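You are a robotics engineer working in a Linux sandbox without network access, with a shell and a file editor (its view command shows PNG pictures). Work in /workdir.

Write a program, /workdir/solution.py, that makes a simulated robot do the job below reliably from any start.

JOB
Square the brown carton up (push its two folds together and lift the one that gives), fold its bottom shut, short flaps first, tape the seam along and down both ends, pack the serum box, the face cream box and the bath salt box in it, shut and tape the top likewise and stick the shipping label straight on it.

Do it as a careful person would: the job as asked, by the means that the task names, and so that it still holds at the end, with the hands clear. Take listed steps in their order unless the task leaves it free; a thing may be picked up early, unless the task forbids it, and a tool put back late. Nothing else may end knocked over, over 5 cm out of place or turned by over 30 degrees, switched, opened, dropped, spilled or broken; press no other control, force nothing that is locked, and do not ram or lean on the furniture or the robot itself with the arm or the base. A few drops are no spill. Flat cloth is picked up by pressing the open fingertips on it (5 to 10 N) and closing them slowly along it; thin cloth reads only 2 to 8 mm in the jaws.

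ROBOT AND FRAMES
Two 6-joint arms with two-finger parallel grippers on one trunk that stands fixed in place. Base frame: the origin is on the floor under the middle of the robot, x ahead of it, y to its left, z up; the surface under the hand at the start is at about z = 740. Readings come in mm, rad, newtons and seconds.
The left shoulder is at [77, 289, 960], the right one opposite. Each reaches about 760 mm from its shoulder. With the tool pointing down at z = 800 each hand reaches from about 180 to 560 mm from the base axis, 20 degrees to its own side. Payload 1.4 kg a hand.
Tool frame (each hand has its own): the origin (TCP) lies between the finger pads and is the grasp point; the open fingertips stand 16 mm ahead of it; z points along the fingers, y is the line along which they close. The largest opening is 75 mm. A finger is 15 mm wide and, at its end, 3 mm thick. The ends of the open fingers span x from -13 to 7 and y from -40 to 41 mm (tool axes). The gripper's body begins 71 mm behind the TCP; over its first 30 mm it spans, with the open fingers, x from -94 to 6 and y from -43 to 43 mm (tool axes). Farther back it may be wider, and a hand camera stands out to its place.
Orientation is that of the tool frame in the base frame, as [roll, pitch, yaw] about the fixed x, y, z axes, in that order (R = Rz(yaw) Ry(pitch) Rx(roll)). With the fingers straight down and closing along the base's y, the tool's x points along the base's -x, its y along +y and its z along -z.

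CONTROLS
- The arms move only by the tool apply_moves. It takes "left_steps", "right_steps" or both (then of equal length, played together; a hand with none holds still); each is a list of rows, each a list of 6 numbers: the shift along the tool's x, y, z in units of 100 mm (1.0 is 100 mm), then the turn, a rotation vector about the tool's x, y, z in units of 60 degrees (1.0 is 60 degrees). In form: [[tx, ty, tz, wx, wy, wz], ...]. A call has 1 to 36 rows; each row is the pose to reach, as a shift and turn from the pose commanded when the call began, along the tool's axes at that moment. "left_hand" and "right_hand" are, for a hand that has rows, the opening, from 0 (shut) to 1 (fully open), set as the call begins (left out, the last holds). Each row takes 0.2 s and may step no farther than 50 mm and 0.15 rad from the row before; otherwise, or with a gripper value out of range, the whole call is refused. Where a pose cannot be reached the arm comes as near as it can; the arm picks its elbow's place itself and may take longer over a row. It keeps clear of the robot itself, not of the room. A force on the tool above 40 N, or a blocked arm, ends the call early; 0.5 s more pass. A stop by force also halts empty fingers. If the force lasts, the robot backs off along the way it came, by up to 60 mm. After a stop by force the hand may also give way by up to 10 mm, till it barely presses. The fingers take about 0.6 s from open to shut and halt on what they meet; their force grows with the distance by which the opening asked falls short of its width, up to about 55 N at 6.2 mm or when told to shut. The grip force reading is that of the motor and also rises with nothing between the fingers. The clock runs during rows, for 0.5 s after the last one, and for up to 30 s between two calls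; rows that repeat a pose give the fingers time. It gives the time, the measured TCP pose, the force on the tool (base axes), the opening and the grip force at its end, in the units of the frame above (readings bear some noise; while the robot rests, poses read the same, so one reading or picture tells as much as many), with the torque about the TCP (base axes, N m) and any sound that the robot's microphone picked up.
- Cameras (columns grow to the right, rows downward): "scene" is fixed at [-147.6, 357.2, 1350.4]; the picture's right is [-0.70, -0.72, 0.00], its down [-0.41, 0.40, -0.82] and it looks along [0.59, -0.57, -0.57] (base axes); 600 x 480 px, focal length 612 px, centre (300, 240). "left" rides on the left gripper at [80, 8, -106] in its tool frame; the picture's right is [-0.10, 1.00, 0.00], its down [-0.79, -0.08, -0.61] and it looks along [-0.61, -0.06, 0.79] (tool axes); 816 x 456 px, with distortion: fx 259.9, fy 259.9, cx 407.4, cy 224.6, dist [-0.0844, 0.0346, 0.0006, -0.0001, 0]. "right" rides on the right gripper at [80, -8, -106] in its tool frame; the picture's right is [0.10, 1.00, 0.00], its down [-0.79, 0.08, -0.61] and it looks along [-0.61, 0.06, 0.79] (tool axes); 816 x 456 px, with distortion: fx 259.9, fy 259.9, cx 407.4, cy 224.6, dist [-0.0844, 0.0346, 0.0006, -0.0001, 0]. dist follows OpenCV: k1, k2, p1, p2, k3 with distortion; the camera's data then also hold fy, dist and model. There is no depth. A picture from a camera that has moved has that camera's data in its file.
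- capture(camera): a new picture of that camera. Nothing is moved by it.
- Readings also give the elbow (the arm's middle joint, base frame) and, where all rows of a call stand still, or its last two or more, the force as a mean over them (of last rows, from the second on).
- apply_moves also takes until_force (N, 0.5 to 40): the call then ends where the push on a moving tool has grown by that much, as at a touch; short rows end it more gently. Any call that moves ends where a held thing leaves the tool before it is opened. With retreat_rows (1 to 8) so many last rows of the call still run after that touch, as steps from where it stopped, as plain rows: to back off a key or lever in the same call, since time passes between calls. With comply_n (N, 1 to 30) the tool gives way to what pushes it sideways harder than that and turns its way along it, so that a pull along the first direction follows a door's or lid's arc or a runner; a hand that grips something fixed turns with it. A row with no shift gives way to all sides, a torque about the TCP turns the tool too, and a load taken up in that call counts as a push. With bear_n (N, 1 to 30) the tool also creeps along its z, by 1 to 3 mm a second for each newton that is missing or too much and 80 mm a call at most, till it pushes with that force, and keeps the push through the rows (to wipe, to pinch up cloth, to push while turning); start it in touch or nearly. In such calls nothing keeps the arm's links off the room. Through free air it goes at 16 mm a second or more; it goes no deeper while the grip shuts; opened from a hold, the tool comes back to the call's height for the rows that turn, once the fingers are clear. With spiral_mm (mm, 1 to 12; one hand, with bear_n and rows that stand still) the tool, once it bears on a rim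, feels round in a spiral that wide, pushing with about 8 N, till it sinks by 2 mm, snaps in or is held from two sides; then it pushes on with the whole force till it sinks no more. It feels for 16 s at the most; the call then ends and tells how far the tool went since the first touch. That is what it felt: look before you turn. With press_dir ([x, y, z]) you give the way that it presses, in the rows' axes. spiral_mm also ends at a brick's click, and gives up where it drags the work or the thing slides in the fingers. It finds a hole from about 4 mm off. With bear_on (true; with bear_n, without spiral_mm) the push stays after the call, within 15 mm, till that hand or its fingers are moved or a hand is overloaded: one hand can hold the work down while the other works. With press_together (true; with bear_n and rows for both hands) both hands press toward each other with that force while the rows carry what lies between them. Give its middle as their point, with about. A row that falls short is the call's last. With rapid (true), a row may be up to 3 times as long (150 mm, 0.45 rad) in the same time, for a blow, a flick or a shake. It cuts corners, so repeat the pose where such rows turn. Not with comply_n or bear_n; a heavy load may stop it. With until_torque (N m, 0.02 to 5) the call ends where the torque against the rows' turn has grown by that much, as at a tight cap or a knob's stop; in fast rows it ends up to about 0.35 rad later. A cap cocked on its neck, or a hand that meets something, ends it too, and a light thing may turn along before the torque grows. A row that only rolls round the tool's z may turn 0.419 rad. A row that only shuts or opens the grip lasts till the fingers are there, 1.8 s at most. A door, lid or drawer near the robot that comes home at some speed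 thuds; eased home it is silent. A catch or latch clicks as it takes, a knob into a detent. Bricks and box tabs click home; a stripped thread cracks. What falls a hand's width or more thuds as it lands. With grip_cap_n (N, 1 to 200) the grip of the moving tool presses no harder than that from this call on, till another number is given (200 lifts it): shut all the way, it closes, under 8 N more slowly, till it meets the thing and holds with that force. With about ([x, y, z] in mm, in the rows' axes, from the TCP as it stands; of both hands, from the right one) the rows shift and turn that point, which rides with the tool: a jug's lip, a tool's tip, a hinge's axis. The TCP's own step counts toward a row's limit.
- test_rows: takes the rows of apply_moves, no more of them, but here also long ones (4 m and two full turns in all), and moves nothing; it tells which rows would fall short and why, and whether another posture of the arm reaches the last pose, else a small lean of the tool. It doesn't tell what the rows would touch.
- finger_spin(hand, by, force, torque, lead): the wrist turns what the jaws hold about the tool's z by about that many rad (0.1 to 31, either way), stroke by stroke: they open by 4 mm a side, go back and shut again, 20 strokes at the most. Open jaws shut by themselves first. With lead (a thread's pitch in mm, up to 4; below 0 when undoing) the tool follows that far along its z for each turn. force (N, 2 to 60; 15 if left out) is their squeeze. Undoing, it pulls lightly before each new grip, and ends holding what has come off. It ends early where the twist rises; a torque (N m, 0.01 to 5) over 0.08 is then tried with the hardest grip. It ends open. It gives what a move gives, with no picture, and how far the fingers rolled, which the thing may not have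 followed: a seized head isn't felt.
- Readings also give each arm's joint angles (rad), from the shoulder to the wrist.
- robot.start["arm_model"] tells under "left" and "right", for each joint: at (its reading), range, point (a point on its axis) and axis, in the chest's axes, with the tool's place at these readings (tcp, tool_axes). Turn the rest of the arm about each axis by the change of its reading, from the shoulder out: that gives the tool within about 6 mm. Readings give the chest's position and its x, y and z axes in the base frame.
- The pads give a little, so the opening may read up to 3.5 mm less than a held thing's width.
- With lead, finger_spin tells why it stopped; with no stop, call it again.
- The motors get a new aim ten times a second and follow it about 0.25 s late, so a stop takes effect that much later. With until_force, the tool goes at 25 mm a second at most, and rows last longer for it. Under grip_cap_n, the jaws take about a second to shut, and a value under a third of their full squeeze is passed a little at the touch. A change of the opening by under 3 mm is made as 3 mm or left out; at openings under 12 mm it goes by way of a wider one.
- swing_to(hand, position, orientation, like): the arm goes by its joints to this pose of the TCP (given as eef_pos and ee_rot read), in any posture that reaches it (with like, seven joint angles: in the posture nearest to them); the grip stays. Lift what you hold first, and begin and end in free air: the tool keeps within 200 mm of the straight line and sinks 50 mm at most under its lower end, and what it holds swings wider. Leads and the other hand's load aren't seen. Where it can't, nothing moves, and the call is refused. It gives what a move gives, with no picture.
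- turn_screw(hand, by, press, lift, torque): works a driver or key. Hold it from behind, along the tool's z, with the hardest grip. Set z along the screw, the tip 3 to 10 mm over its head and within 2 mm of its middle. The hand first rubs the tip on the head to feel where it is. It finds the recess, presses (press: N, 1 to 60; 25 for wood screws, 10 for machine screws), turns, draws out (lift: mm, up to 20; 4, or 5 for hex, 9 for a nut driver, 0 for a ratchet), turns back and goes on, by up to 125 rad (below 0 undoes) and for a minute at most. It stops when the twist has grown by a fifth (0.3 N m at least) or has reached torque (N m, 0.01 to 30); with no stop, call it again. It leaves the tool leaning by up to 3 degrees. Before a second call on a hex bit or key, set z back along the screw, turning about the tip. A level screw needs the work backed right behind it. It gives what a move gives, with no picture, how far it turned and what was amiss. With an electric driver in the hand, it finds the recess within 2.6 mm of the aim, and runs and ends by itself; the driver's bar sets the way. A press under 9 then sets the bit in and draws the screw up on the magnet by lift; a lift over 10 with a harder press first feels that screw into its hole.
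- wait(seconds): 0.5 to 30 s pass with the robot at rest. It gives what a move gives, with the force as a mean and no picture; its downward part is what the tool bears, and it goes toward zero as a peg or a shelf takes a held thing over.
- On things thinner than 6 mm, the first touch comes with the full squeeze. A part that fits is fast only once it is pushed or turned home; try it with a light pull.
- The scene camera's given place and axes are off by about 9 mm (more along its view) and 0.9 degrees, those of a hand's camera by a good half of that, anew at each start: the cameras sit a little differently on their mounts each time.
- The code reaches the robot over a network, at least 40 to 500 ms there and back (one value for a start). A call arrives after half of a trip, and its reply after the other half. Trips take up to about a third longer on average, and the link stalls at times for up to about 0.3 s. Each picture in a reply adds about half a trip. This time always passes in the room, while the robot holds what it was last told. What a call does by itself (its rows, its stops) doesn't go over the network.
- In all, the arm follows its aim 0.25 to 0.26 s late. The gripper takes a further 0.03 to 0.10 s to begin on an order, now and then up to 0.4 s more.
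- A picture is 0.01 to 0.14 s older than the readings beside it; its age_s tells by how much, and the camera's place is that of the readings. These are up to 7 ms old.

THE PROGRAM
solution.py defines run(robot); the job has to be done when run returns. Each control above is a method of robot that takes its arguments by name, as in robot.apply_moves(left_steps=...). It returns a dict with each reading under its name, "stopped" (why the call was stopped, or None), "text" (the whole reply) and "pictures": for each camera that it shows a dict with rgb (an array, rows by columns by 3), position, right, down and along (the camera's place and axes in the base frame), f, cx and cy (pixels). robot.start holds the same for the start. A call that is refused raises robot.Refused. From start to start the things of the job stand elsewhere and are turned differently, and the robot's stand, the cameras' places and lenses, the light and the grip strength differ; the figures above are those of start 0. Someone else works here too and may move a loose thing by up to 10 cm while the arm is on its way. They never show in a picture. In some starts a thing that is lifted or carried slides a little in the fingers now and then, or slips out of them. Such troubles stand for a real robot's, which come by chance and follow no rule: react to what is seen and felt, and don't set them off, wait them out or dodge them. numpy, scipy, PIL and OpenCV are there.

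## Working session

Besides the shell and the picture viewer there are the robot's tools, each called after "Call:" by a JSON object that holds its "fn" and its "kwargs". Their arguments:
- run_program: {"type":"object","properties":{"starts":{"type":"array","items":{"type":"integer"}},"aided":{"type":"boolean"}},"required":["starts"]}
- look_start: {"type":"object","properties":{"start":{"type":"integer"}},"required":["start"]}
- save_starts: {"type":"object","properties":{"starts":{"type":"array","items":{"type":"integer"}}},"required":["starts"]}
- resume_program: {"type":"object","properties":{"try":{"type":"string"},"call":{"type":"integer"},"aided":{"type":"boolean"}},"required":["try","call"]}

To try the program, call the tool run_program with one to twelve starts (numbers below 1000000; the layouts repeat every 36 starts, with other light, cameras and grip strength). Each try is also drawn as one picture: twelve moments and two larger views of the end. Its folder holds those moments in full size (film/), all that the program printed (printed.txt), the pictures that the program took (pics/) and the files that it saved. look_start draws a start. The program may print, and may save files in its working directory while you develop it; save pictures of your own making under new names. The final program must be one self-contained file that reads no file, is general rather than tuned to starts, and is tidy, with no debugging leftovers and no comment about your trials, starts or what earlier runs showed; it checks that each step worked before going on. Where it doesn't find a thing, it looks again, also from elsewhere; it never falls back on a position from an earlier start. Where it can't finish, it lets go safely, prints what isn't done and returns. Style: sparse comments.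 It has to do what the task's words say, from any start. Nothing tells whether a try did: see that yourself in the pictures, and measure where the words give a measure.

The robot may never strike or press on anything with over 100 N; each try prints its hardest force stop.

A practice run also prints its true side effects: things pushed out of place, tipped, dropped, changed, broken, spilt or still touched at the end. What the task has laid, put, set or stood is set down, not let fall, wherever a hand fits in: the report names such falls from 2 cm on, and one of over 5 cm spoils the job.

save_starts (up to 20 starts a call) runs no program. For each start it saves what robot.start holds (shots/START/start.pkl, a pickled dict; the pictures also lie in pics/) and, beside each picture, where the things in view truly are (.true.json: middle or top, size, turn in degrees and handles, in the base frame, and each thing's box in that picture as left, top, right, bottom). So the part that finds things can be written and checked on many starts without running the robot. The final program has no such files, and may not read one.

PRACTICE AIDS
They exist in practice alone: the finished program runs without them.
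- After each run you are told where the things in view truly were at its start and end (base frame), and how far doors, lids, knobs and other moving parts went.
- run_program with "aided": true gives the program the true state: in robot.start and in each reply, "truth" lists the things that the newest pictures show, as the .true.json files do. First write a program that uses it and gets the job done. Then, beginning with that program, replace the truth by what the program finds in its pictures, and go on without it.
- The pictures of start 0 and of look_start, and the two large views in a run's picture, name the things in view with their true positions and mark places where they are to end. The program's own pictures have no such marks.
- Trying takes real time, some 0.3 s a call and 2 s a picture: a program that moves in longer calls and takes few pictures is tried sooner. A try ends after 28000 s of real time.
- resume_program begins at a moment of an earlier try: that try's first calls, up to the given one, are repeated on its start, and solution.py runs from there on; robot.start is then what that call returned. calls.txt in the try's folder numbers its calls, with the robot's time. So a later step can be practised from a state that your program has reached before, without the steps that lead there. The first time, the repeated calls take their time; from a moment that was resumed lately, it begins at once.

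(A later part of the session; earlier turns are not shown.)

```bash
cd /workdir; cat lib/c_flaps.py lib/d_tape.py
```

```text
from b5_look import *


# ---------------------------------------------------------------- the flaps

FOLDER = dict(L="left", B="left", R="right", F="right")
LONG_ANGLES = np.array([20.0, 45, 65, 84])
# Radius, angle, push and the share of the flap's first angle. In turn one finger backs its flap low down while the other bends its own.
SPREADING = dict(R=np.array([(94, 0, 0, 1), (62, 6, 0, 1), (62, -32, 4, 0), (62, -32, 4, 0), (62, -4, 0, 0), (38, -2, 0, 0), (38, -24, 4, 0),
                             (38, -24, 4, 0), (38, 2, 0, 0)]),
                 L=np.array([(94, 0, 0, 1), (38, 10, 0, 1), (38, -12, 4, 1), (38, -12, 4, 1), (38, 6, 0, 1), (62, 4, 0, 1), (62, -32, 4, 0),
                             (62, -32, 4, 0), (62, -2, 0, 0)]))
CREASING_PUSH = 8.0
SHORT_ANGLES = np.array([0.0, 25, 50, 75, 100, 128])


class Folder(Finder):
    def flap_ways(self, hand, name, bends=()):
        """Ways to pinch a long flap, take the carton to its stand by it and there bend it through some angles."""
        c, angles = self.carton, (self.carton.angle[name], *bends)
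        goal = c.at(np.r_[self.stand, min(c.shear, 0) if bends else c.shear, c.state[4:]])
        grid = grid_of(range(-75, 76, 25), (52,), range(-60, 61, 15), (1, -1))
        if c.angle["L"] > 70:
            grid = np.r_[grid, grid_of((-101,), (56,), (-90, -70, -50), (1, -1))]
        T = [c.flap_grasp(name, angles[0], *grid.T)] + [goal.flap_grasp(name, a, *grid.T) for a in angles]
        off = [shifted(K @ pose([0, 0, -28]), 42 * state.flap_axes(name, a)[0]) for K, state, a in ((T[0], c, angles[0]), (T[-1], goal, angles[-1]))]
        w = Ways(self.arms[hand], np.stack([off[0], *T, off[1]], 1), 34)
        w.bonus -= 0.005 * (np.abs(grid[:, 0]) + np.abs(grid[:, 2]))[w.index]
        return w.clear("carton", c.parts(name), 12, [0, 1]).clear("flap", [c.flap(name)], 12, [1], PALM).clear("room", self.room(), 25)

    def lead_flaps(self, paths):
        near = {h: paths[h][0] if h in paths else resting_pose(h) for h in HANDS}
        self.approach_carton(lambda: self.travel(self.around(), dict.fromkeys(paths, 36), **near), list(paths))
        self.go(mm=15, **{h: T[1] for h, T in paths.items()})
        if not all([1 < self.grip(hand, 35, 3) < 8 for hand in paths]):
            raise Failed("the flap is not in the hand")
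        self.go(mm=10, rad=0.06, hold=1, **{h: [shifted(T[1], 4 * Z), shifted(T[2], 4 * Z), *T[2:-1]] for h, T in paths.items()})
        self.show('led')  #D
        self.carton.state = np.r_[self.stand, self.carton.state[3:]]
        self.go(hold=2, grips=dict.fromkeys(paths, 30), options=dict(grip_cap_n=200))
        self.go(mm=22, **{h: T[-1] for h, T in paths.items()})

    def shift(self):
        """Slides the standing carton to its place by one of its long flaps."""
        w = max((self.flap_ways(h, k) for h in HANDS for k in "FB"), key=lambda w: w.score()[0])
        self.lead_flaps({w.arm.hand: w.best()})

    def centre(self, margin=lambda c: 1.0, far=48):
        """Shifts the carton back to its stand if it has strayed far, or to where the arms have little margin."""
        def fine():
            off = strayed(self.carton.state, self.stand) + 1.5 * abs(self.carton.yaw - self.stand[2])
            return off < 14 or off < far and margin(self.carton) > 0.25

        self.persist(self.shift, self.track, fine, 3, lambda: margin(self.carton) > 0)

    def reach_flaps(self, opening, goals):
        grips, goals = dict.fromkeys(HANDS, opening), {FOLDER[k]: T for k, T in goals.items()}
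        self.approach_carton(lambda: self.travel(self.around(), grips, **goals), HANDS)

    def spread_long(self):
        """Both hands bend the long flaps outward, so that the short ones pass between them."""
        ways = lambda: [self.flap_ways(FOLDER[k], k, (-17, -35, -35, -12)) for k in "BF"]
        self.centre(lambda c: min(w.margin() for w in ways()), 110)
        self.lead_flaps(dict(zip(HANDS, best_pair(*ways(), (0, 1, 2)))))
        self.carton.angle.update(F=-12.0, B=-12.0)
        self.carton.state = np.r_[self.stand, min(self.carton.shear, 5), self.carton.state[4:]]

    def spread_short(self):
        """Two fingers bend the short flaps outward, so that a hand fits into the carton."""
        self.centre()
        c, ways, forces = self.carton, [], {}
        for name, keys in sorted(SPREADING.items()):
            (at, out, _), first = c.hinge(name), max(c.angle[name], 0.0)
            radius, angles, forces[name] = keys[:, :1], keys[:, 1] + first * keys[:, 3], keys[:, 2:3] * out
            d, n = c.flap_axes(name, angles)
            T = fingertip_paths(at + radius * d - 2 * n, -n, facing=-0.45)
            T[:, 0, :3, 3] -= (12 + 0.3 * first) * out
            pushing = np.flatnonzero(keys[:, 2])
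            w = Ways(self.arms[FOLDER[name]], T).slope([c.flap(name, a) for a in angles[pushing]], pushing, 0.2)
            ways.append(w.clear("carton", c.parts(name), 15).clear("room", self.room(), 25))
        paths = dict(zip("LR", best_pair(*ways, (0, 1, 4))))
        self.reach_flaps(0, {k: T[0] for k, T in paths.items()})
        self.go(mm=11, rows=2, **{FOLDER[k]: list(zip(T, forces[k])) for k, T in paths.items()})
        self.show('spread')  #D
        self.go(**{FOLDER[k]: T[0] for k, T in paths.items()})
        c.angle.update(L=-11.0, R=-11.0)

    def short_ways(self, c):
        grid = grid_of((-12, 0, 12, 24, 36), (-8, 0, 8, 16), (-12, -6, 0, 6, 12), (-14, 0, 14), (-34, -24))
        first, final, pitch, twist, aside = grid.T
        ways = []
        for name in "LR":
            at, out, _ = c.hinge(name)
            d, n = c.flap_axes(name, np.r_[min(c.angle[name], 0), SHORT_ANGLES[1:]])
            lean = first[:, None] + (final - first)[:, None] * SHORT_ANGLES / SHORT_ANGLES[-1]
            R = rot(Z, twist)[:, None] @ rot(np.cross(Z, out), lean) @ rot(out, pitch)[:, None] @ frame(-Z, -c.across)
            outward = np.sign(R[0, 0, :, 1] @ out)
            tips = np.tile(at + 55 * d + 3.5 * n, (len(grid), 1, 1))
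            tips[:, -1] = at - 15 * out - 38 * Z - 29 * outward * R[:, -1, :, 1]
            w = Ways(self.arms[FOLDER[name]], pose(tips + aside[:, None, None] * c.across - R @ (TIP - 39 * outward * Y), R), 75)
            w.bonus -= 0.01 * (np.abs(twist) + np.abs(final) + 2 * np.maximum(-first, 0))[w.index]
            ways.append(w.clear("flaps", [c.flap(k, -12) for k in "FB"], 14).clear("room", self.room(), 25, [0, -1]))
        return ways

    def fold_short(self):
        """Each open hand bends a short flap in with its inner finger, then pinches it toward its wall."""
        c = self.carton
        paths = dict(zip("LR", best_pair(*self.short_ways(c), (-3, -2))))
        normals = {k: c.flap_axes(k, SHORT_ANGLES)[1] for k in paths}
        push = np.interp(SHORT_ANGLES, [0, 25, 100, 128], [0, 3.2, 4.2, 3.5])[:, None]
        self.reach_flaps(75, {k: shifted(T[0], 22 * normals[k][0]) for k, T in paths.items()})
        self.go(mm=12, **{FOLDER[k]: list(zip(T, -push * normals[k])) + [(T[-1], -2 * Z)] for k, T in paths.items()})
        self.show('in')  #D
        self.go(grips=dict.fromkeys(HANDS, 17), hold=5, options=dict(grip_cap_n=200))
        self.show('pinched')  #D
        c.angle.update({k: 91.0 if self.arms[FOLDER[k]].opening < 28 else 72.0 for k in paths})
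        self.go(grips=dict.fromkeys(HANDS, 75), hold=2)
        self.go(**{FOLDER[k]: [T[-2], shifted(T[1], 40 * Z)] for k, T in paths.items()})

    def long_ways(self, c, name):
        """The left hand takes a long flap by its near end and rolls it in."""
        tilt, flip = grid_of((4, 8, 12, 16, 22, 30), (1, -1)).T
        angles = np.r_[c.angle[name], np.maximum(LONG_ANGLES, c.angle[name] + 2)]
        T = np.stack([c.flap_grasp(name, a, -103, 61, tilt - 90, flip) for a in angles], 1)
        w = Ways(self.left, np.concatenate([T[:, :1] @ pose([0, 0, -50]), T], 1), 4)
        w.margins["reach"] = w.margins["reach"] + 0.7
        return w.clear("flap", [c.flap("F" if name == "B" else "B")], 20).clear("room", self.room(), 25).pressing(-CREASING_PUSH * Z, slice(2, None))

    def fold_long(self, name):
        """Creases a long flap; the hand bears down on it, so that the carton neither slides nor tips."""
        c = self.carton
        near, *T = self.long_ways(c, name).best()
        self.approach_carton(lambda: self.reach("left", near, 36), ["left"])
        self.go(mm=15, left=T[0])
        self.grip("left", 45, 3)
        self.show('flap held')  #D
        self.go(mm=12, rad=0.1, left=[(T[0], -6 * Z)] + [(K, self.left.bearable(K, -CREASING_PUSH * Z)) for K in T[1:]])
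        self.call("wait", seconds=5)
        self.show('creased')  #D
        self.go(mm=12, left=[(T[-2], -5 * Z), (T[-3], -2 * Z)])
        c.angle[name] = 44.0
        self.ungrip("left", 24, 1, left=T[-3])
        self.go(mm=20, left=T[-3] @ pose([0, 0, -50]))

    def folded(self, names, least):
        return min(self.carton.angle[k] for k in names) > least

    def open_wide(self, names):
        act = self.spread_long if names == "BF" else self.spread_short
        self.persist(act, self.track, lambda: max(self.carton.angle[k] for k in names) < -3, 3,
                     lambda: max(self.carton.angle[k] for k in names) < 4)

    def fold_flaps(self):
        def short():
            self.open_wide("BF")
            self.centre(lambda c: min(w.margin() for w in self.short_ways(c)))
            self.fold_short()

        def long(name):
            self.centre(lambda c: self.long_ways(c, name).margin())
            self.fold_long(name)

        self.persist(short, self.track, lambda: self.folded("LR", 80))
        for name in "BF":
            self.persist(lambda: long(name), self.track, lambda: self.folded(name, 40), 3, lambda: self.folded(name, 33))
from c_flaps import *


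# ---------------------------------------------------------------- the tape gun

ROLLER = np.array([141.5, -50.5, 29.0])
GUN_BALLS = np.array([[141.5, -50.5, 29, 24], [118, -26, 29, 26], [-45, -17, 29, 21], [-90, -17, 29, 21], [-138, -17, 29, 21]] +
                     [[*(26 * heading(a) + [36.5, 9, 29]), 32] for a in range(0, 360, 72)])
# The roller's way in legs of (along the carton, height over the rim, pitch of the handle, push along, push down).
TAPE_RUN = dict(near=[(160, -70, 85, 0, 0)],
                start=[(131, -69, 85, 0, 0), (125.5, -68, 85, -4, 0), (125.5, -66, 85, -5, -0.5)],
                up=[(125.5, -22, 85, -5, -1)],
                over=[(125.5, -10, 85, -1.5, -1), (125, 6, 85, -1, -1), (120, 18, 85, -0.5, -0.5), (108, 18, 85, -0.5, 0), (103, 14, 85, -0.5, 5),
                      (45, 15, 88, -0.5, 8)],
                along=[(5, 15, 78, 0, 8), (-30, 15, 68, 0, 8), (-65, 15, 54, 0, 8), (-100, 15, 42, 0, 7), (-110, 15, 40, 0, 5), (-120, 15, 39, -1, 2.5),
                       (-133, 13, 38, -1, 0), (-134, -10, 37, 0, 0)],
                end=[(-125.5, -12, 37, 3, 0.5), (-125.5, -15, 37, 5, 0.5)],
                down=[(-125.5, -78, 37, 5, 0.5)],
                cut=[(-125.5, -79, 45, 5, 0.5), (-125.5, -73, 53, 4, 0), (-140, -62, 55, 0, 0), (-165, -45, 55, 0, 0), (-170, 25, 60, 0, 0)])


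def gun_grasp(flipped=1, along=-55.0, tilt=25.0, lean=0.0):
    return pose(np.multiply.outer(along, X) + [0, -17, 22], rot(X, lean) @ rot(Y, -tilt) @ frame(-Z, -X) @ rot(Z, 180 * flipped))


def moved_balls(T, balls):
    points = T[..., None, :3, 3] + spun(T[..., None, :, :], balls[:, :3])
    return np.concatenate([points, np.broadcast_to(balls[:, 3:], points.shape[:-1] + (1,))], -1)


TAPING = gun_grasp()
HOLDING, BACKING = 12.5, 2.5
CARRYING = grid_of((0, 1), (-55, -80), (0, 15, 30), (0, -12, -24))


class Taper(Folder):
    def carry_ways(self, places):
        """Ways to grasp the gun where it lies and to let it go at each of the places."""
        up, down = placed(self.places["gun"]) @ gun_grasp(*CARRYING.T), placed(places)[:, None] @ gun_grasp(*CARRYING.T[:3])
        T = np.stack(np.broadcast_arrays(up, down), 2).reshape(-1, 2, 4, 4)
        w = Ways(self.right, np.concatenate([T, T @ pose([0, 0, -70])], 1), 46, len(T))
        w.bonus = -0.5 * np.abs(dot(w.T[:, 0, :3, 2], heading(self.places["gun"][2])) - 0.2) + 0.04 * CARRYING[w.index % len(CARRYING), 3]
        return w.clear("room", self.things("gun", "flat carton"), 20)

    def parking(self):
        """A place for the gun, away from the work, where the hand can take it the way that it tapes."""
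        now = self.places["gun"]
        P = grid_of(np.arange(max(self.edge + 75, 330), 540, 30), np.arange(now[1] - 80, -520, 30), range(0, 80, 10))
        T = placed(P) @ TAPING
        w = Ways(self.right, np.stack([T, T @ pose([0, 0, -70])], 1), 46, len(P)).clear("room", self.things("gun", "flat carton"), 20)
        balls = moved_balls(placed(P), GUN_BALLS)
        margin = np.min([w.by_group(len(P), 1), self.carry_ways(P).by_group(len(P), len(CARRYING)), clearance(balls, self.things("gun")) / 20], 0)
        best = np.argmax(np.minimum(margin, 1.1) - 0.002 * np.maximum((balls[..., 1] + balls[..., 3]).max(1), -640) + 0.05 * np.minimum(margin, 2))
        trace('parking', P[best], margin[best])  #D
        return P[best]

    def return_gun(self):
        """Puts the gun back where it lay, or as near to there as the hand reaches."""
        steps = grid_of((0, -14, -26), (0, 14, 26), (0, -9, -18, 9))
        steps = steps[np.linalg.norm(steps[:, :2], axis=1) < 32]
        margin = self.carry_ways(self.gun_home + steps).by_group(len(steps), len(CARRYING))
        self.move_gun(self.gun_home + steps[np.argmax(np.minimum(margin, 0.8) - np.linalg.norm(steps, axis=1) / 100)])

    def take_gun(self, *style):
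        grasp, at = gun_grasp(*style[:3]), lambda: placed(self.places["gun"]) @ gun_grasp(*style)
        self.approach("gun", lambda: self.reach("right", at() @ pose([0, 0, -70]), 46), ["right"], 18)
        T, D = at(), inv(grasp)
        self.go(mm=20, right=[T @ pose([0, 0, -45]), T])
        width = self.grip("right", 200, 3)
        self.show('gun gripped')  #D
        if not 15 < width < 28:
            raise Failed("the gun is not in the hand")
        self.grasp, self.gun_place = grasp, self.places.pop("gun")
        self.right.hold(moved_balls(D, GUN_BALLS), 4.2, put(D, [10, 0, 25]), put(D, ROLLER))
        self.right.width = 24.0
        self.go(mm=25, right=shifted(T, 80 * Z))

    def put_gun(self, place):
        T = placed(place) @ self.grasp
        self.travel(self.around(), right=shifted(T, 70 * Z))
        self.go(mm=14, hold=1, right=[shifted(T, 12 * Z), (T, -2 * Z)])
        self.right.release()
        self.places["gun"] = place
        self.go(rows=2, right=T)
        self.go(grips=dict(right=46), hold=2)
        self.go(right=T @ pose([0, 0, -70]))

    def drop_check(self):
        """After a mishap with the gun: lays it down, or finds it if it has left the hand."""
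        if len(self.right.held) and self.right.opening > 15:
            return self.put_gun(self.gun_place)
        if len(self.right.held):
            gun = self.right.at @ inv(self.grasp)
            self.places["gun"] = np.r_[gun[:2, 3], bearing(gun[:3, 0])]
            self.right.release()
            self.withdraw()
        self.locate("gun")

    def move_gun(self, place):
        def act():
            w = self.carry_ways(place[None])
            w.best()
            self.take_gun(*CARRYING[w.index[0]])
            self.put_gun(place)

        def review():
            if len(self.right.held) or not self.glimpse("gun", "right"):
                self.drop_check()

        there = lambda p: np.linalg.norm(p[:2] - place[:2]) < 18 and abs(wrap(p[2] - place[2])) < 7
        self.persist(act, review, lambda: there(self.places["gun"]))

    def off_the_run(self, w, key, push, run):
        """Scores the left hand's ways by their push and their distance from the gun and from the right arm."""
        T, forces = (np.array(part) for part in zip(*run))
        w.pressing(push, [key])
        told = self.left.told(w.T[:, key], self.left.bearable(w.T[:, key], push))
        w.margins["arm"] = (np.min([ball_gap(told, one) for one in self.right.told(T, forces)], 0) - 36) / 18
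        balls = w.balls[:, key].copy()
        balls[:, -3:, 3] += [20, 40, 40]
        w.margins["gun"] = (np.min([ball_gap(balls, one) for one in moved_balls(T @ inv(TAPING), GUN_BALLS)], 0) - 5) / 22
        return w.clear("room", self.room(), 25)

    def hold_ways(self, c, run):
        """Where the left hand can press both long flaps down, a finger on each."""
        flip, lean, side, twist = grid_of((1, -1), (10, 20, 30, 36, 42), (-6, 0, 6), (-12, 0, 12)).T
        R = rot(Z, twist) @ rot(-c.v, lean) @ rot(c.u, side) @ frame(-Z, flip[:, None] * c.u)
        w = Ways(self.left, pose(c.point(-68, 0) + np.array([62, 20, 4])[:, None] * Z - (R @ TIP)[:, None], R[:, None]), 30)
        w.bonus -= (0.04 * np.abs(side) + 0.02 * np.abs(twist) + 0.015 * lean)[w.index]
        w.margins["reach"] += 0.4
        return self.off_the_run(w, 2, BACKING * c.u - HOLDING * Z, run["start"] + run["up"] + run["over"])

    def beside_ways(self, c, run):
        """Where the left hand can press on the far flap while the gun passes."""
        spots = [c.point(u, v, 3)[None] for u in (-45, -15, 15) for v in (50, 58)]
        w = Ways(self.left, np.concatenate([fingertip_paths(p, Z[None], facing=0.45) for p in spots]), 0.0, 2000)
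        w.bonus += -0.5 * w.T[:, 0, 2, 2] - 0.003 * np.abs((w.T[:, 0, :3, 3] - c.point(0, 0)) @ c.u)
        return self.off_the_run(w.slope([c.flap("B", 90)], [0]), 0, -HOLDING * Z, run["over"][-1:] + run["along"] + run["down"] + run["cut"])

    def tape_margin(self, c):
        run = self.tape_run(c)
        reach = self.right.solve(np.array([T for leg in run.values() for T, _ in leg]))[1].min()
        return min(reach / 0.4, self.beside_ways(c, run).margin() - 0.25)

    def tape_run(self, c):
        def key(u, up, pitch, along, down):
            R = frame(-c.v, np.cos(np.radians(pitch)) * c.u - np.sin(np.radians(pitch)) * Z)
            return pose(c.point(u, 0, up - 1) - R @ ROLLER, R) @ TAPING, along * c.u - down * Z

        return {name: [key(*k) for k in leg] for name, leg in TAPE_RUN.items()}

    def lay_tape(self):
        """While the left hand holds the flaps shut, the gun rolls up one end wall, along the seam and down the other."""
        c = self.carton
        run = self.tape_run(c)
        (above, halfway, down), (press,) = self.hold_ways(c, run).best(), self.beside_ways(c, run).best()
        self.approach_carton(lambda: self.travel(self.around(), dict(left=75), left=above), ["left"])
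        self.go(mm=10, left=[(blend(above, halfway, 0.5), NO_FORCE), (halfway, -7 * Z)])
        self.show('halfway')  #D
        self.go(rows=3, grips=dict(left=26), left=(down, self.left.bearable(down, BACKING * c.u - HOLDING * Z)))
        self.show('held')  #D
        if self.left.at[2, 3] > down[2, 3] + 12:
            raise Failed("the flaps do not go down")
        self.carton = Sealed(c.state, c.rim)
        self.travel(self.around(), right=run["near"][0][0])
        aside = self.roll(run["near"])[1] * -Z
        aside += self.roll(run["start"], aside)[1] @ c.u * c.u
        if abs(aside @ c.u) > 22:
            raise Failed("the carton is not where the roller meets it")
        heard = self.roll(run["up"], aside)[0]
        if "rip" not in heard:
            raise Failed("the tape does not take")
        self.roll(run["over"], aside)
        self.go(mm=14, left=[down, shifted(down, 30 * Z)])
        self.go(grips=dict(left=0), left=shifted(press, 30 * Z))
        self.go(mm=12, rows=3, left=[press, (press, self.left.bearable(press, -HOLDING * Z))])
        self.show('beside')  #D
        aside = aside * [1, 1, 0]
        aside -= self.roll(run["along"], aside)[1] * Z
        aside += self.roll(run["end"], aside)[1] @ c.u * c.u
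        self.rolled_down = "rip" in self.roll(run["down"], aside)[0]
        self.roll(run["cut"], aside)
        self.go(left=[press, shifted(press, 35 * Z)])

    def roll(self, leg, aside=0.0):
        """Runs a leg of the roller's way. Gives what was heard, and how far the roller ends from its aim."""
        self.heard = ""
        self.go(mm=10, right=[(shifted(T, aside), force) for T, force in leg])
        self.roller(self.heard)  #D
        return self.heard, put(self.right.at, self.right.lever) - put(self.right.goal, self.right.lever)

    def check_tape(self):
        """Looks whether the flaps are shut, and how far the tape runs."""
        rim, creased = self.carton.rim, dict(L=90, R=90, F=48, B=48)
        views = self.track(Carton(self.carton.state, rim, **creased), rise=50, swings=(0, 100))
        self.carton = follow(views, Sealed(self.carton.state, rim), 15, 4)[0]
        seam, *ends = self.carton.tape_shares(views)
        self.tape_seen(views, seam, ends)  #D
        self.taped = not any(share < 0.45 for share in (seam, *ends)) and (self.rolled_down or seam > 0.75 and ends[0] > 0.6)
        if not seam > 0.15:
            self.carton = follow(views, Carton(self.carton.state, rim, **creased), 15, 4)[0]

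    def tape(self):
        def act():
            if not len(self.right.held):
                if not isinstance(self.carton, Sealed):
                    self.centre(self.tape_margin)
                T = placed(self.places["gun"]) @ TAPING
                if self.right.solve(np.array([T, T @ pose([0, 0, -70])]))[1].min() < 0.08:
                    self.move_gun(self.parking())
                self.take_gun()
            self.lay_tape()
            self.put_gun(self.gun_place)

        def review():
            if len(self.right.held) or not self.glimpse("gun", "right"):
                self.back_off()
                self.drop_check()
            self.check_tape()

        self.taped = self.rolled_down = False
        self.persist(act, review, lambda: self.taped)

    def back_off(self):
        """Takes the gun off the carton, or else straight up."""
        if len(self.right.held) and self.right.opening > 15:
            at = self.right.at
            off = put(at, self.right.lever) - self.carton.point(0, 0, -150) if self.carton else 999 * Z
            with contextlib.suppress(Stopped):
                self.go(mm=12, right=[at, shifted(at, 45 * unit(off) if np.linalg.norm(off[:2]) < 190 else 20 * Z)])
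```

```bash
cd /workdir; cat lib/f_turn.py lib/g_pack.py
```

```text
from d_tape import *


# ---------------------------------------------------------------- turning and shifting the carton

MOVABLE = ("flat carton", *SIZES)
CORNERS = np.array([[x, y, z] for x in (-113.5, 113.5) for y in (-78.5, 78.5) for z in (-54, 126)])
# Places of the standing carton at which both arms can fold and tape it, the handiest first.
STANDS = np.array([[470, -218, -48], [465, -238, -49], [458, -258, -51], [450, -278, -53.0]])


def rolled(yaw, roll):
    """The carton's axes; at a roll of 90 it stands bottom up, at 180 it lies open to the robot."""
    return rot(heading(yaw), -roll) @ np.column_stack([heading(yaw), -Z, heading(yaw + 90)])


def resting(corners, R):
    return TABLE - (corners @ R.T)[:, 2].min()


def ground_balls(u0, u1, v0, v1, up=10.0):
    """Small spheres along the outline of a rectangle."""
    P = pieces(rectangle(u0, u1, v0, v1, up))[0]
    return np.c_[P, np.full(len(P), 5.0)]


def tipping_grasps():
    """The grasps of the upper flap (first lean, skew, flip, aside) with which only the fingers touch the carton."""
    grid, c = grid_of((8, 16, 24, 34, 46), (-45, -30, -21, -12, 0, 12, 21, 30), (1, -1), (-18, 0, 18)), Carton(np.zeros(3), 0.0)
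    R = rot(Y, grid[:, 1]) @ frame(-Z, -grid[:, 2:3] * X)
    balls = moved_balls(pose([0, 76.75, 58] + grid[:, 3:] * X, R), hand_balls(3))
    return grid[np.minimum(clearance(balls, [c.flap(k) for k in "LR"]), clearance(balls[:, PALM:], [c.flap("B")])) > 10]


TIPPING = tipping_grasps()


class Turner(Taper):
    def choose_stand(self):
        gap = clearance(moved_balls(placed(STANDS), ground_balls(-114, 114, -79, 79)), self.things(*MOVABLE))
        self.stand = STANDS[np.argmax(np.minimum(gap, 50) - 3 * np.arange(len(STANDS)))]
        trace('stand', self.stand, gap)  #D

    def tip_ways(self, place, rim, *but):
        """The hand's way from the upper flap of the lying carton: through the air, and then about the carton's foot."""
        first, skew, flip, aside = TIPPING.T
        foot = np.array([0, -78.5, TABLE + 50 - rim])
        start, end = (np.r_[(p[:2] + (rolled(p[2], roll) @ foot)[:2]), p[2]] for p, roll in ((place, 180), (self.stand, 270)))
        keys = []
        for roll, bend, share, lift in ((0, 0, 0, 0), (0, 0.7 * first, 0, 0), (first + 2, 0, 0.1, 22), (38 + first / 4, 0, 0.6, 32), (58, 0, 0.9, 26),
                                        (75, 0, 1, 12), (82, -4, 1, -1), (90, -10, 1, -1)):
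            x, y, yaw = start + (end - start) * share
            K, D, H = (rolled(yaw, 180 + a + 0 * first) for a in (roll, roll + bend, np.maximum(roll + bend, first)))
            R = rot(H[:, :, 1], skew) @ frame(-H[:, :, 2], -flip[:, None] * H[:, :, 0])
            T = pose([x, y, TABLE + lift] + K @ ([0, 76.75, 50.5] - foot) + 58 * D[:, :, 2] + aside[:, None] * K[:, :, 0], R)
            keys += [T] if keys else [T @ pose([0, 0, -55]), T]
        w = Ways(self.right, np.stack(keys, 1), 40)
        w.bonus -= (0.015 * first + 0.005 * np.abs(skew) + 0.005 * np.abs(aside))[w.index]
        return w.clear("room", self.room(*but), 25)

    def tip_up(self):
        """Takes the lying carton by its upper flap and stands it up, that flap on top."""
        c = self.carton
        T = self.tip_ways(c.state[:3], c.rim).best()
        self.approach_carton(lambda: self.reach("right", T[0], 46), ["right"])
        self.go(mm=15, right=T[1])
        self.grip("right", 30, 1, rows=3, right=T[1:3])
        self.show('gripped')  #D
        self.go(mm=16, rad=0.08, hold=1, right=[(K, f * Z) for K, f in zip(T[3:], (1.5, 1.5, 1.5, 1.5, 0, -3))])
        self.show('stands')  #D
        self.carton = Carton(self.stand, c.rim)
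        self.ungrip("right", 40, 3, right=T[-1])
        self.go(mm=20, right=T[-1] @ pose([0, 0, -65]))

    def lying_place(self, *but):
        """Where the carton can be laid down and taken up again."""
        P = grid_of(np.arange(max(self.edge + 135, 440), 545, 20), np.arange(-300, -110, 30), (-90, -78, -65))
        margin = np.minimum(clearance(moved_balls(placed(P), ground_balls(-125, 125, -140, 75)), self.things(*but)) / 30, 1.2)
        cost = np.linalg.norm(P - self.stand, axis=1) / 500
        for i in np.flatnonzero(margin > 0.5 * margin.max()):
            margin[i] = min(margin[i], self.tip_ways(P[i], ON_BOTTOM, *but).margin())
        trace('lying', P[np.argmax(margin - cost)], margin[np.argmax(margin - cost)])  #D
        return P[np.argmax(margin - cost)]

    def lay_over(self, place, squeeze=5.0):
        """Pinches both end walls and rolls the carton away from the robot onto its side."""
        c, pivot, yaw = self.carton, np.array([0.0, 50.0, 6.0]), place[2]
        end = place[:2] + (rolled(yaw, 180) @ pivot)[:2]
        stages = [(c.centre + (rolled(c.yaw, 90) @ pivot)[:2], c.yaw, 90, 0)]
        stages += [(end + s * heading(yaw + 90)[:2], yaw, roll, push)
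                   for roll, s, push in ((90, -105, 0), (108, -105, 0.3), (128, -58, 1), (150, 8, 1), (165, 12, 0.3), (180, 0, 0.3))]
        P = np.array([np.r_[p, resting(CORNERS - pivot, rolled(y, roll))] for p, y, roll, _ in stages])
        yaws, rolls, push = np.array([s[1:] for s in stages], float).T
        walls = [box(p + rolled(y, r) @ ([0, 0, 36] - pivot), rolled(y, r), [113.5, 85, 95]) for p, y, r in zip(P, yaws, rolls)]
        along = np.interp(rolls, [90, 140, 180], [-0.6, 0.4, 0])
        turns = np.array([rot(Z, k * (yaws - yaw)) @ rot(heading(yaw), -a * along) for k in (1, 0.6) for a in (0, 20, 40)])
        paths, out = {}, {h: -SIDE[h] * heading(yaws) for h in HANDS}
        for h, n in out.items():
            w = Ways(self.arms[h], fingertip_paths(P + 113.5 * n, n, turns, 0.2))
            w.margins["corner"] = np.abs(dot(w.T[..., :3, 1], n)).min(1) / 0.4
            w.bonus += 0.6 * rotvec(w.T[:, 1, :3, :3] @ np.swapaxes(w.T[:, 3, :3, :3], 1, 2)) @ heading(yaw)
            paths[h] = w.slope(walls, range(len(P))).clear("room", self.room(), 20).best()
        near = {h: shifted(T[0], 30 * out[h][0]) for h, T in paths.items()}
        self.approach_carton(lambda: self.travel(self.around(), dict.fromkeys(HANDS, 0), **near), HANDS)
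        self.go(mm=12, **{h: shifted(T[0], 3 * out[h][0]) for h, T in paths.items()})
        keys = {h: [(T, -squeeze * n - p * Z) for T, n, p in zip(paths[h], out[h], push)] for h in HANDS}
        self.go(rows=4, hold=1, **{h: k[0] for h, k in keys.items()})
        self.show('pinch')  #D
        self.carton = Lying(place, ON_BOTTOM)
        self.go(mm=16, hold=1, **{h: k[1:] for h, k in keys.items()})
        self.show('lying')  #D
        self.go(rows=3, **{h: [T[-1], shifted(T[-1], 30 * out[h][-1] + 10 * Z)] for h, T in paths.items()})

    def stand_up(self):
        lying = self.carton
        self.persist(self.tip_up, lambda: self.track(lying), lambda: not isinstance(self.carton, Lying))

    def turn_over(self):
        standing, place = self.carton, self.lying_place()
        self.persist(lambda: self.lay_over(place), lambda: self.track(standing), lambda: isinstance(self.carton, Lying))
        self.stand_up()
from f_turn import *


# ---------------------------------------------------------------- the boxes

# Each box's turn and its way down as (height over the floor, across the carton, lean). The short flaps need both ends free.
PACKED = {"bath salt box": (180, [(198, 8, 20), (143, 16, 24), (93, 28, 26), (22, 39, 26), (0, 41, 26)]),
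          "face cream box": (180, [(198, -5, 12), (143, -12, 6), (93, -19, 2), (45, -24, 0), (20, -24, 0), (6, -14, 0), (-3, -13, 0)]),
          "serum box": (-90, [(198, -5, 0), (143, -5, 0), (93, -5, 0), (63, -5, 0), (41, -7, 0)])}
FLOOR = TABLE + 7


def box_grasps(size, tilts, leans=(0,), offsets=(0,)):
    """Tool poses round the box's middle, closing across its width."""
    turns = (0, 90, 180, 270) if size[0] == size[1] else (0, 180)
    grid = grid_of(turns, tilts, leans, offsets)
    turn, tilt, lean, offset = grid.T
    T = pose(np.outer(offset, X) + (size[2] / 2 - 3) * Z, rot(X, lean) @ rot(Y, tilt) @ frame(-Z, X))
    return pose(R=rot(Z, turn)) @ T, grid


def box_balls(size):
    r = min(size[1], size[2]) / 2
    return np.array([[x, y, 0, r * 1.15] for x in np.linspace(-1, 1, 3) * (size[0] / 2 - r) for y in (r - size[1] / 2, size[1] / 2 - r)])


def box_at(name, p):
    return placed(p, TABLE + SIZES[name][2] / 2)


def gape(name, spare=22):
    return min(SIZES[name][1] + spare, 75)


class Packer(Turner):
    def pick_ways(self, hand, name, places, G, boxes):
        T = (box_at(name, places)[..., None, :, :] @ G).reshape(-1, 4, 4)
        w = Ways(self.arms[hand], np.stack([T @ pose([0, 0, -55]), T], 1), gape(name), len(T))
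        return w.clear("room", boxes, 10)

    def packing(self, name, c):
        """Grasps of a box and, for each, the right hand's best way down into the carton."""
        size, (turn, way) = SIZES[name], PACKED[name]
        G, grid = box_grasps(size, (-5, 0, 5, 10, 15), offsets=(12, 22) if turn < 0 else (-10, -5, 0))
        keys = []
        for height, across, lean in way:
            R = rot(c.u, lean) @ rot(Z, c.yaw + turn)
            keys.append(pose(np.r_[c.point(0, across)[:2], FLOOR + height + np.abs(R[2]) @ size / 2], R))
        w = Ways(self.right, np.array(keys)[None] @ (pose(R=rot(Z, -grid[:, 0])) @ G)[:, None], gape(name, 9))
        w.bonus = -0.01 * np.abs(grid[w.index][:, [1, 3]]).sum(1)
        w.clear("carton", c.parts(), 10)
        return G[w.index], w

    def pack_plan(self, name):
        G, into = self.packing(name, self.carton)
        w = self.pick_ways("right", name, self.places[name], G, self.around(name))
        w.margins["into"] = 1.3 + 2 * (into.score()[w.index] - into.score().max())
        w.prune()
        trace('pack', name, w, (into, w.index[0]))  #D
        return w.margin(), G[w.index[0]], into.T[w.index[0]]

    def restow(self, name, zones, urge):
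        """Moves a box to a spot outside the zones; urge is how much it counts that the right hand can pack it from there."""
        size, now, boxes = SIZES[name], self.places[name], self.around(name)
        P = grid_of(np.arange(self.edge + 50, 560, 25), np.arange(-90, self.leftmost + 130, 25), range(0, 90 if size[0] == size[1] else 180, 30))
        balls = moved_balls(box_at(name, P), box_balls(size))
        gap = np.minimum(clearance(balls, boxes[1:]), clearance(balls, zones) + 18)
        P, gap = P[gap > min(18, gap.max() - 1)], gap[gap > min(18, gap.max() - 1)]
        upright = self.carton or Carton(self.stand, ON_BOTTOM, **dict.fromkeys("LRFB", -12))
        G, into = self.packing(name, upright)
        G = G[into.score() > into.score().max() - 0.02][:4]
        later = self.pick_ways("right", name, P, G, self.room(name, "flat carton") + upright.bulk()).by_group(len(P), len(G))
        worth = urge * (later > 0.7) * np.minimum(later, 1.2) + np.minimum(gap, 40) / 100 - np.linalg.norm((P - now)[:, :2], axis=1) / 1000
        order = np.argsort(-worth)[:60]
        P, worth = np.r_[P[order], P[order] + 180 * Z], np.tile(worth[order], 2)
        G, grid = box_grasps(size, (0, 15, 30, 45), (-12, 0, 12), (0,) if size[0] < 80 else (-15, 0, 15))
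        level = pose(G[:, :3, 3], rot(Z, grid[:, 0]) @ rot(X, -grid[:, 2]) @ rot(Z, -grid[:, 0]) @ G[:, :3, :3])
        plans = []
        for hand in HANDS:
            up = self.pick_ways(hand, name, now, G, boxes)
            up.bonus = -np.abs(grid[up.index]) @ [0, 0.004, 0.03, 0.005]
            up.prune(8)
            down = self.pick_ways(hand, name, P, level[up.index], boxes)
            i, j = np.divmod(down.index, len(up.index))
            down.margins["pick"], down.bonus = up.margin(j), up.bonus[j] + worth[i]
            i, j = divmod(down.prune().index[0], len(up.index))
            plans.append((down.score()[0] - 9 * (down.margin() < 0), down, G[up.index[j]], P[i]))
        _, down, grasp, spot = max(plans, key=lambda plan: plan[0])
        hand, (above, T) = down.arm.hand, down.best()
        trace('restow', name, hand, spot)  #D
        self.pick(hand, name, grasp)
        self.travel(self.around(), **{hand: shifted(T, 45 * Z)})
        self.let_go(hand, name, [above, shifted(T, 14 * Z), T], 22)
        self.places[name] = spot

    def pick(self, hand, name, grasp):
        arm, size, at = self.arms[hand], SIZES[name], lambda: box_at(name, self.places[name]) @ grasp
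        self.approach(name, lambda: self.reach(hand, at() @ pose([0, 0, -55]), gape(name)), [hand], 16)
        T, D = at(), inv(grasp)
        self.go(mm=20, **{hand: [T @ pose([0, 0, -40]), T]})
        width = self.grip(hand, 12, 6)
        self.show('grip')  #D
        if abs(width - size[1] + 1) > 6:
            raise Failed(f"the {name} is not in the hand")
        arm.hold(moved_balls(D, box_balls(size)), 1.0, D[:3, 3])
        arm.width, self.carried = size[1], (arm, name, T, self.places.pop(name))
        self.go(mm=25, **{hand: shifted(T, 50 * Z)})

    def let_go(self, hand, name, path, spare):
        arm = self.arms[hand]
        self.go(mm=16, **{hand: list(path[1:-1])})
        self.go(mm=8, hold=1, **{hand: (path[-1], -2 * Z)})
        self.show('down')  #D
        if arm.at[2, 3] > path[-1][2, 3] + 16:
            self.go(mm=22, **{hand: list(path[-2::-1])})
            raise Failed(f"the {name} does not go down")
        arm.release()
        self.carried = None
        self.ungrip(hand, gape(name, spare), 3, **{hand: path[-1]})
        self.go(mm=22, **{hand: list(path[-2::-1])})

    def box_check(self, name):
        """After a mishap with a box: puts it back, or finds it if it has left the hand."""
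        if self.carried:
            (arm, _, T, place), self.carried = self.carried, None
            if arm.opening > SIZES[name][1] - 8:
                self.go(**{arm.hand: shifted(arm.at, np.clip(self.carton.rim + 135 - arm.at[2, 3], 0, 200) * Z if self.over_carton(arm) else 0)})
                self.travel(self.around(), **{arm.hand: shifted(T, 45 * Z)})
                self.let_go(arm.hand, name, [T @ pose([0, 0, -55]), shifted(T, 14 * Z), T], 22)
                self.places[name] = place
                return
            arm.release()
            if self.over_carton(arm):
                return
            self.places[name] = np.r_[arm.at[:2, 3], place[2]]
        if name in self.places:
            self.locate(name)

    def over_carton(self, arm):
        c = self.carton
        return c and (np.abs((arm.at[:3, 3] - c.point(0, 0)) @ np.c_[c.u, c.v]) < [105, 70]).all()

    def clear_away(self, zones):
        blocks = lambda name: clearance(moved_balls(box_at(name, self.places[name]), box_balls(SIZES[name])), zones) < -4
        for name in sorted(SIZES, key=lambda name: -self.places[name][1]):
            self.persist(lambda: self.restow(name, zones, 0.8), lambda: (self.carried or blocks(name)) and self.box_check(name),
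                         lambda: not blocks(name))

    def pack(self, name):
        def act():
            self.open_wide("BF")
            self.open_wide("LR")
            self.centre()
            if self.pack_plan(name)[0] < 0.55:
                self.restow(name, [], 3.0)
            _, grasp, path = self.pack_plan(name)
            self.pick("right", name, grasp)
            self.travel(self.around(), right=path[0])
            self.let_go("right", name, path, 9)

        def review():
            self.box_check(name)
            self.track()

        self.persist(act, review, lambda: name not in self.places, 5)
```

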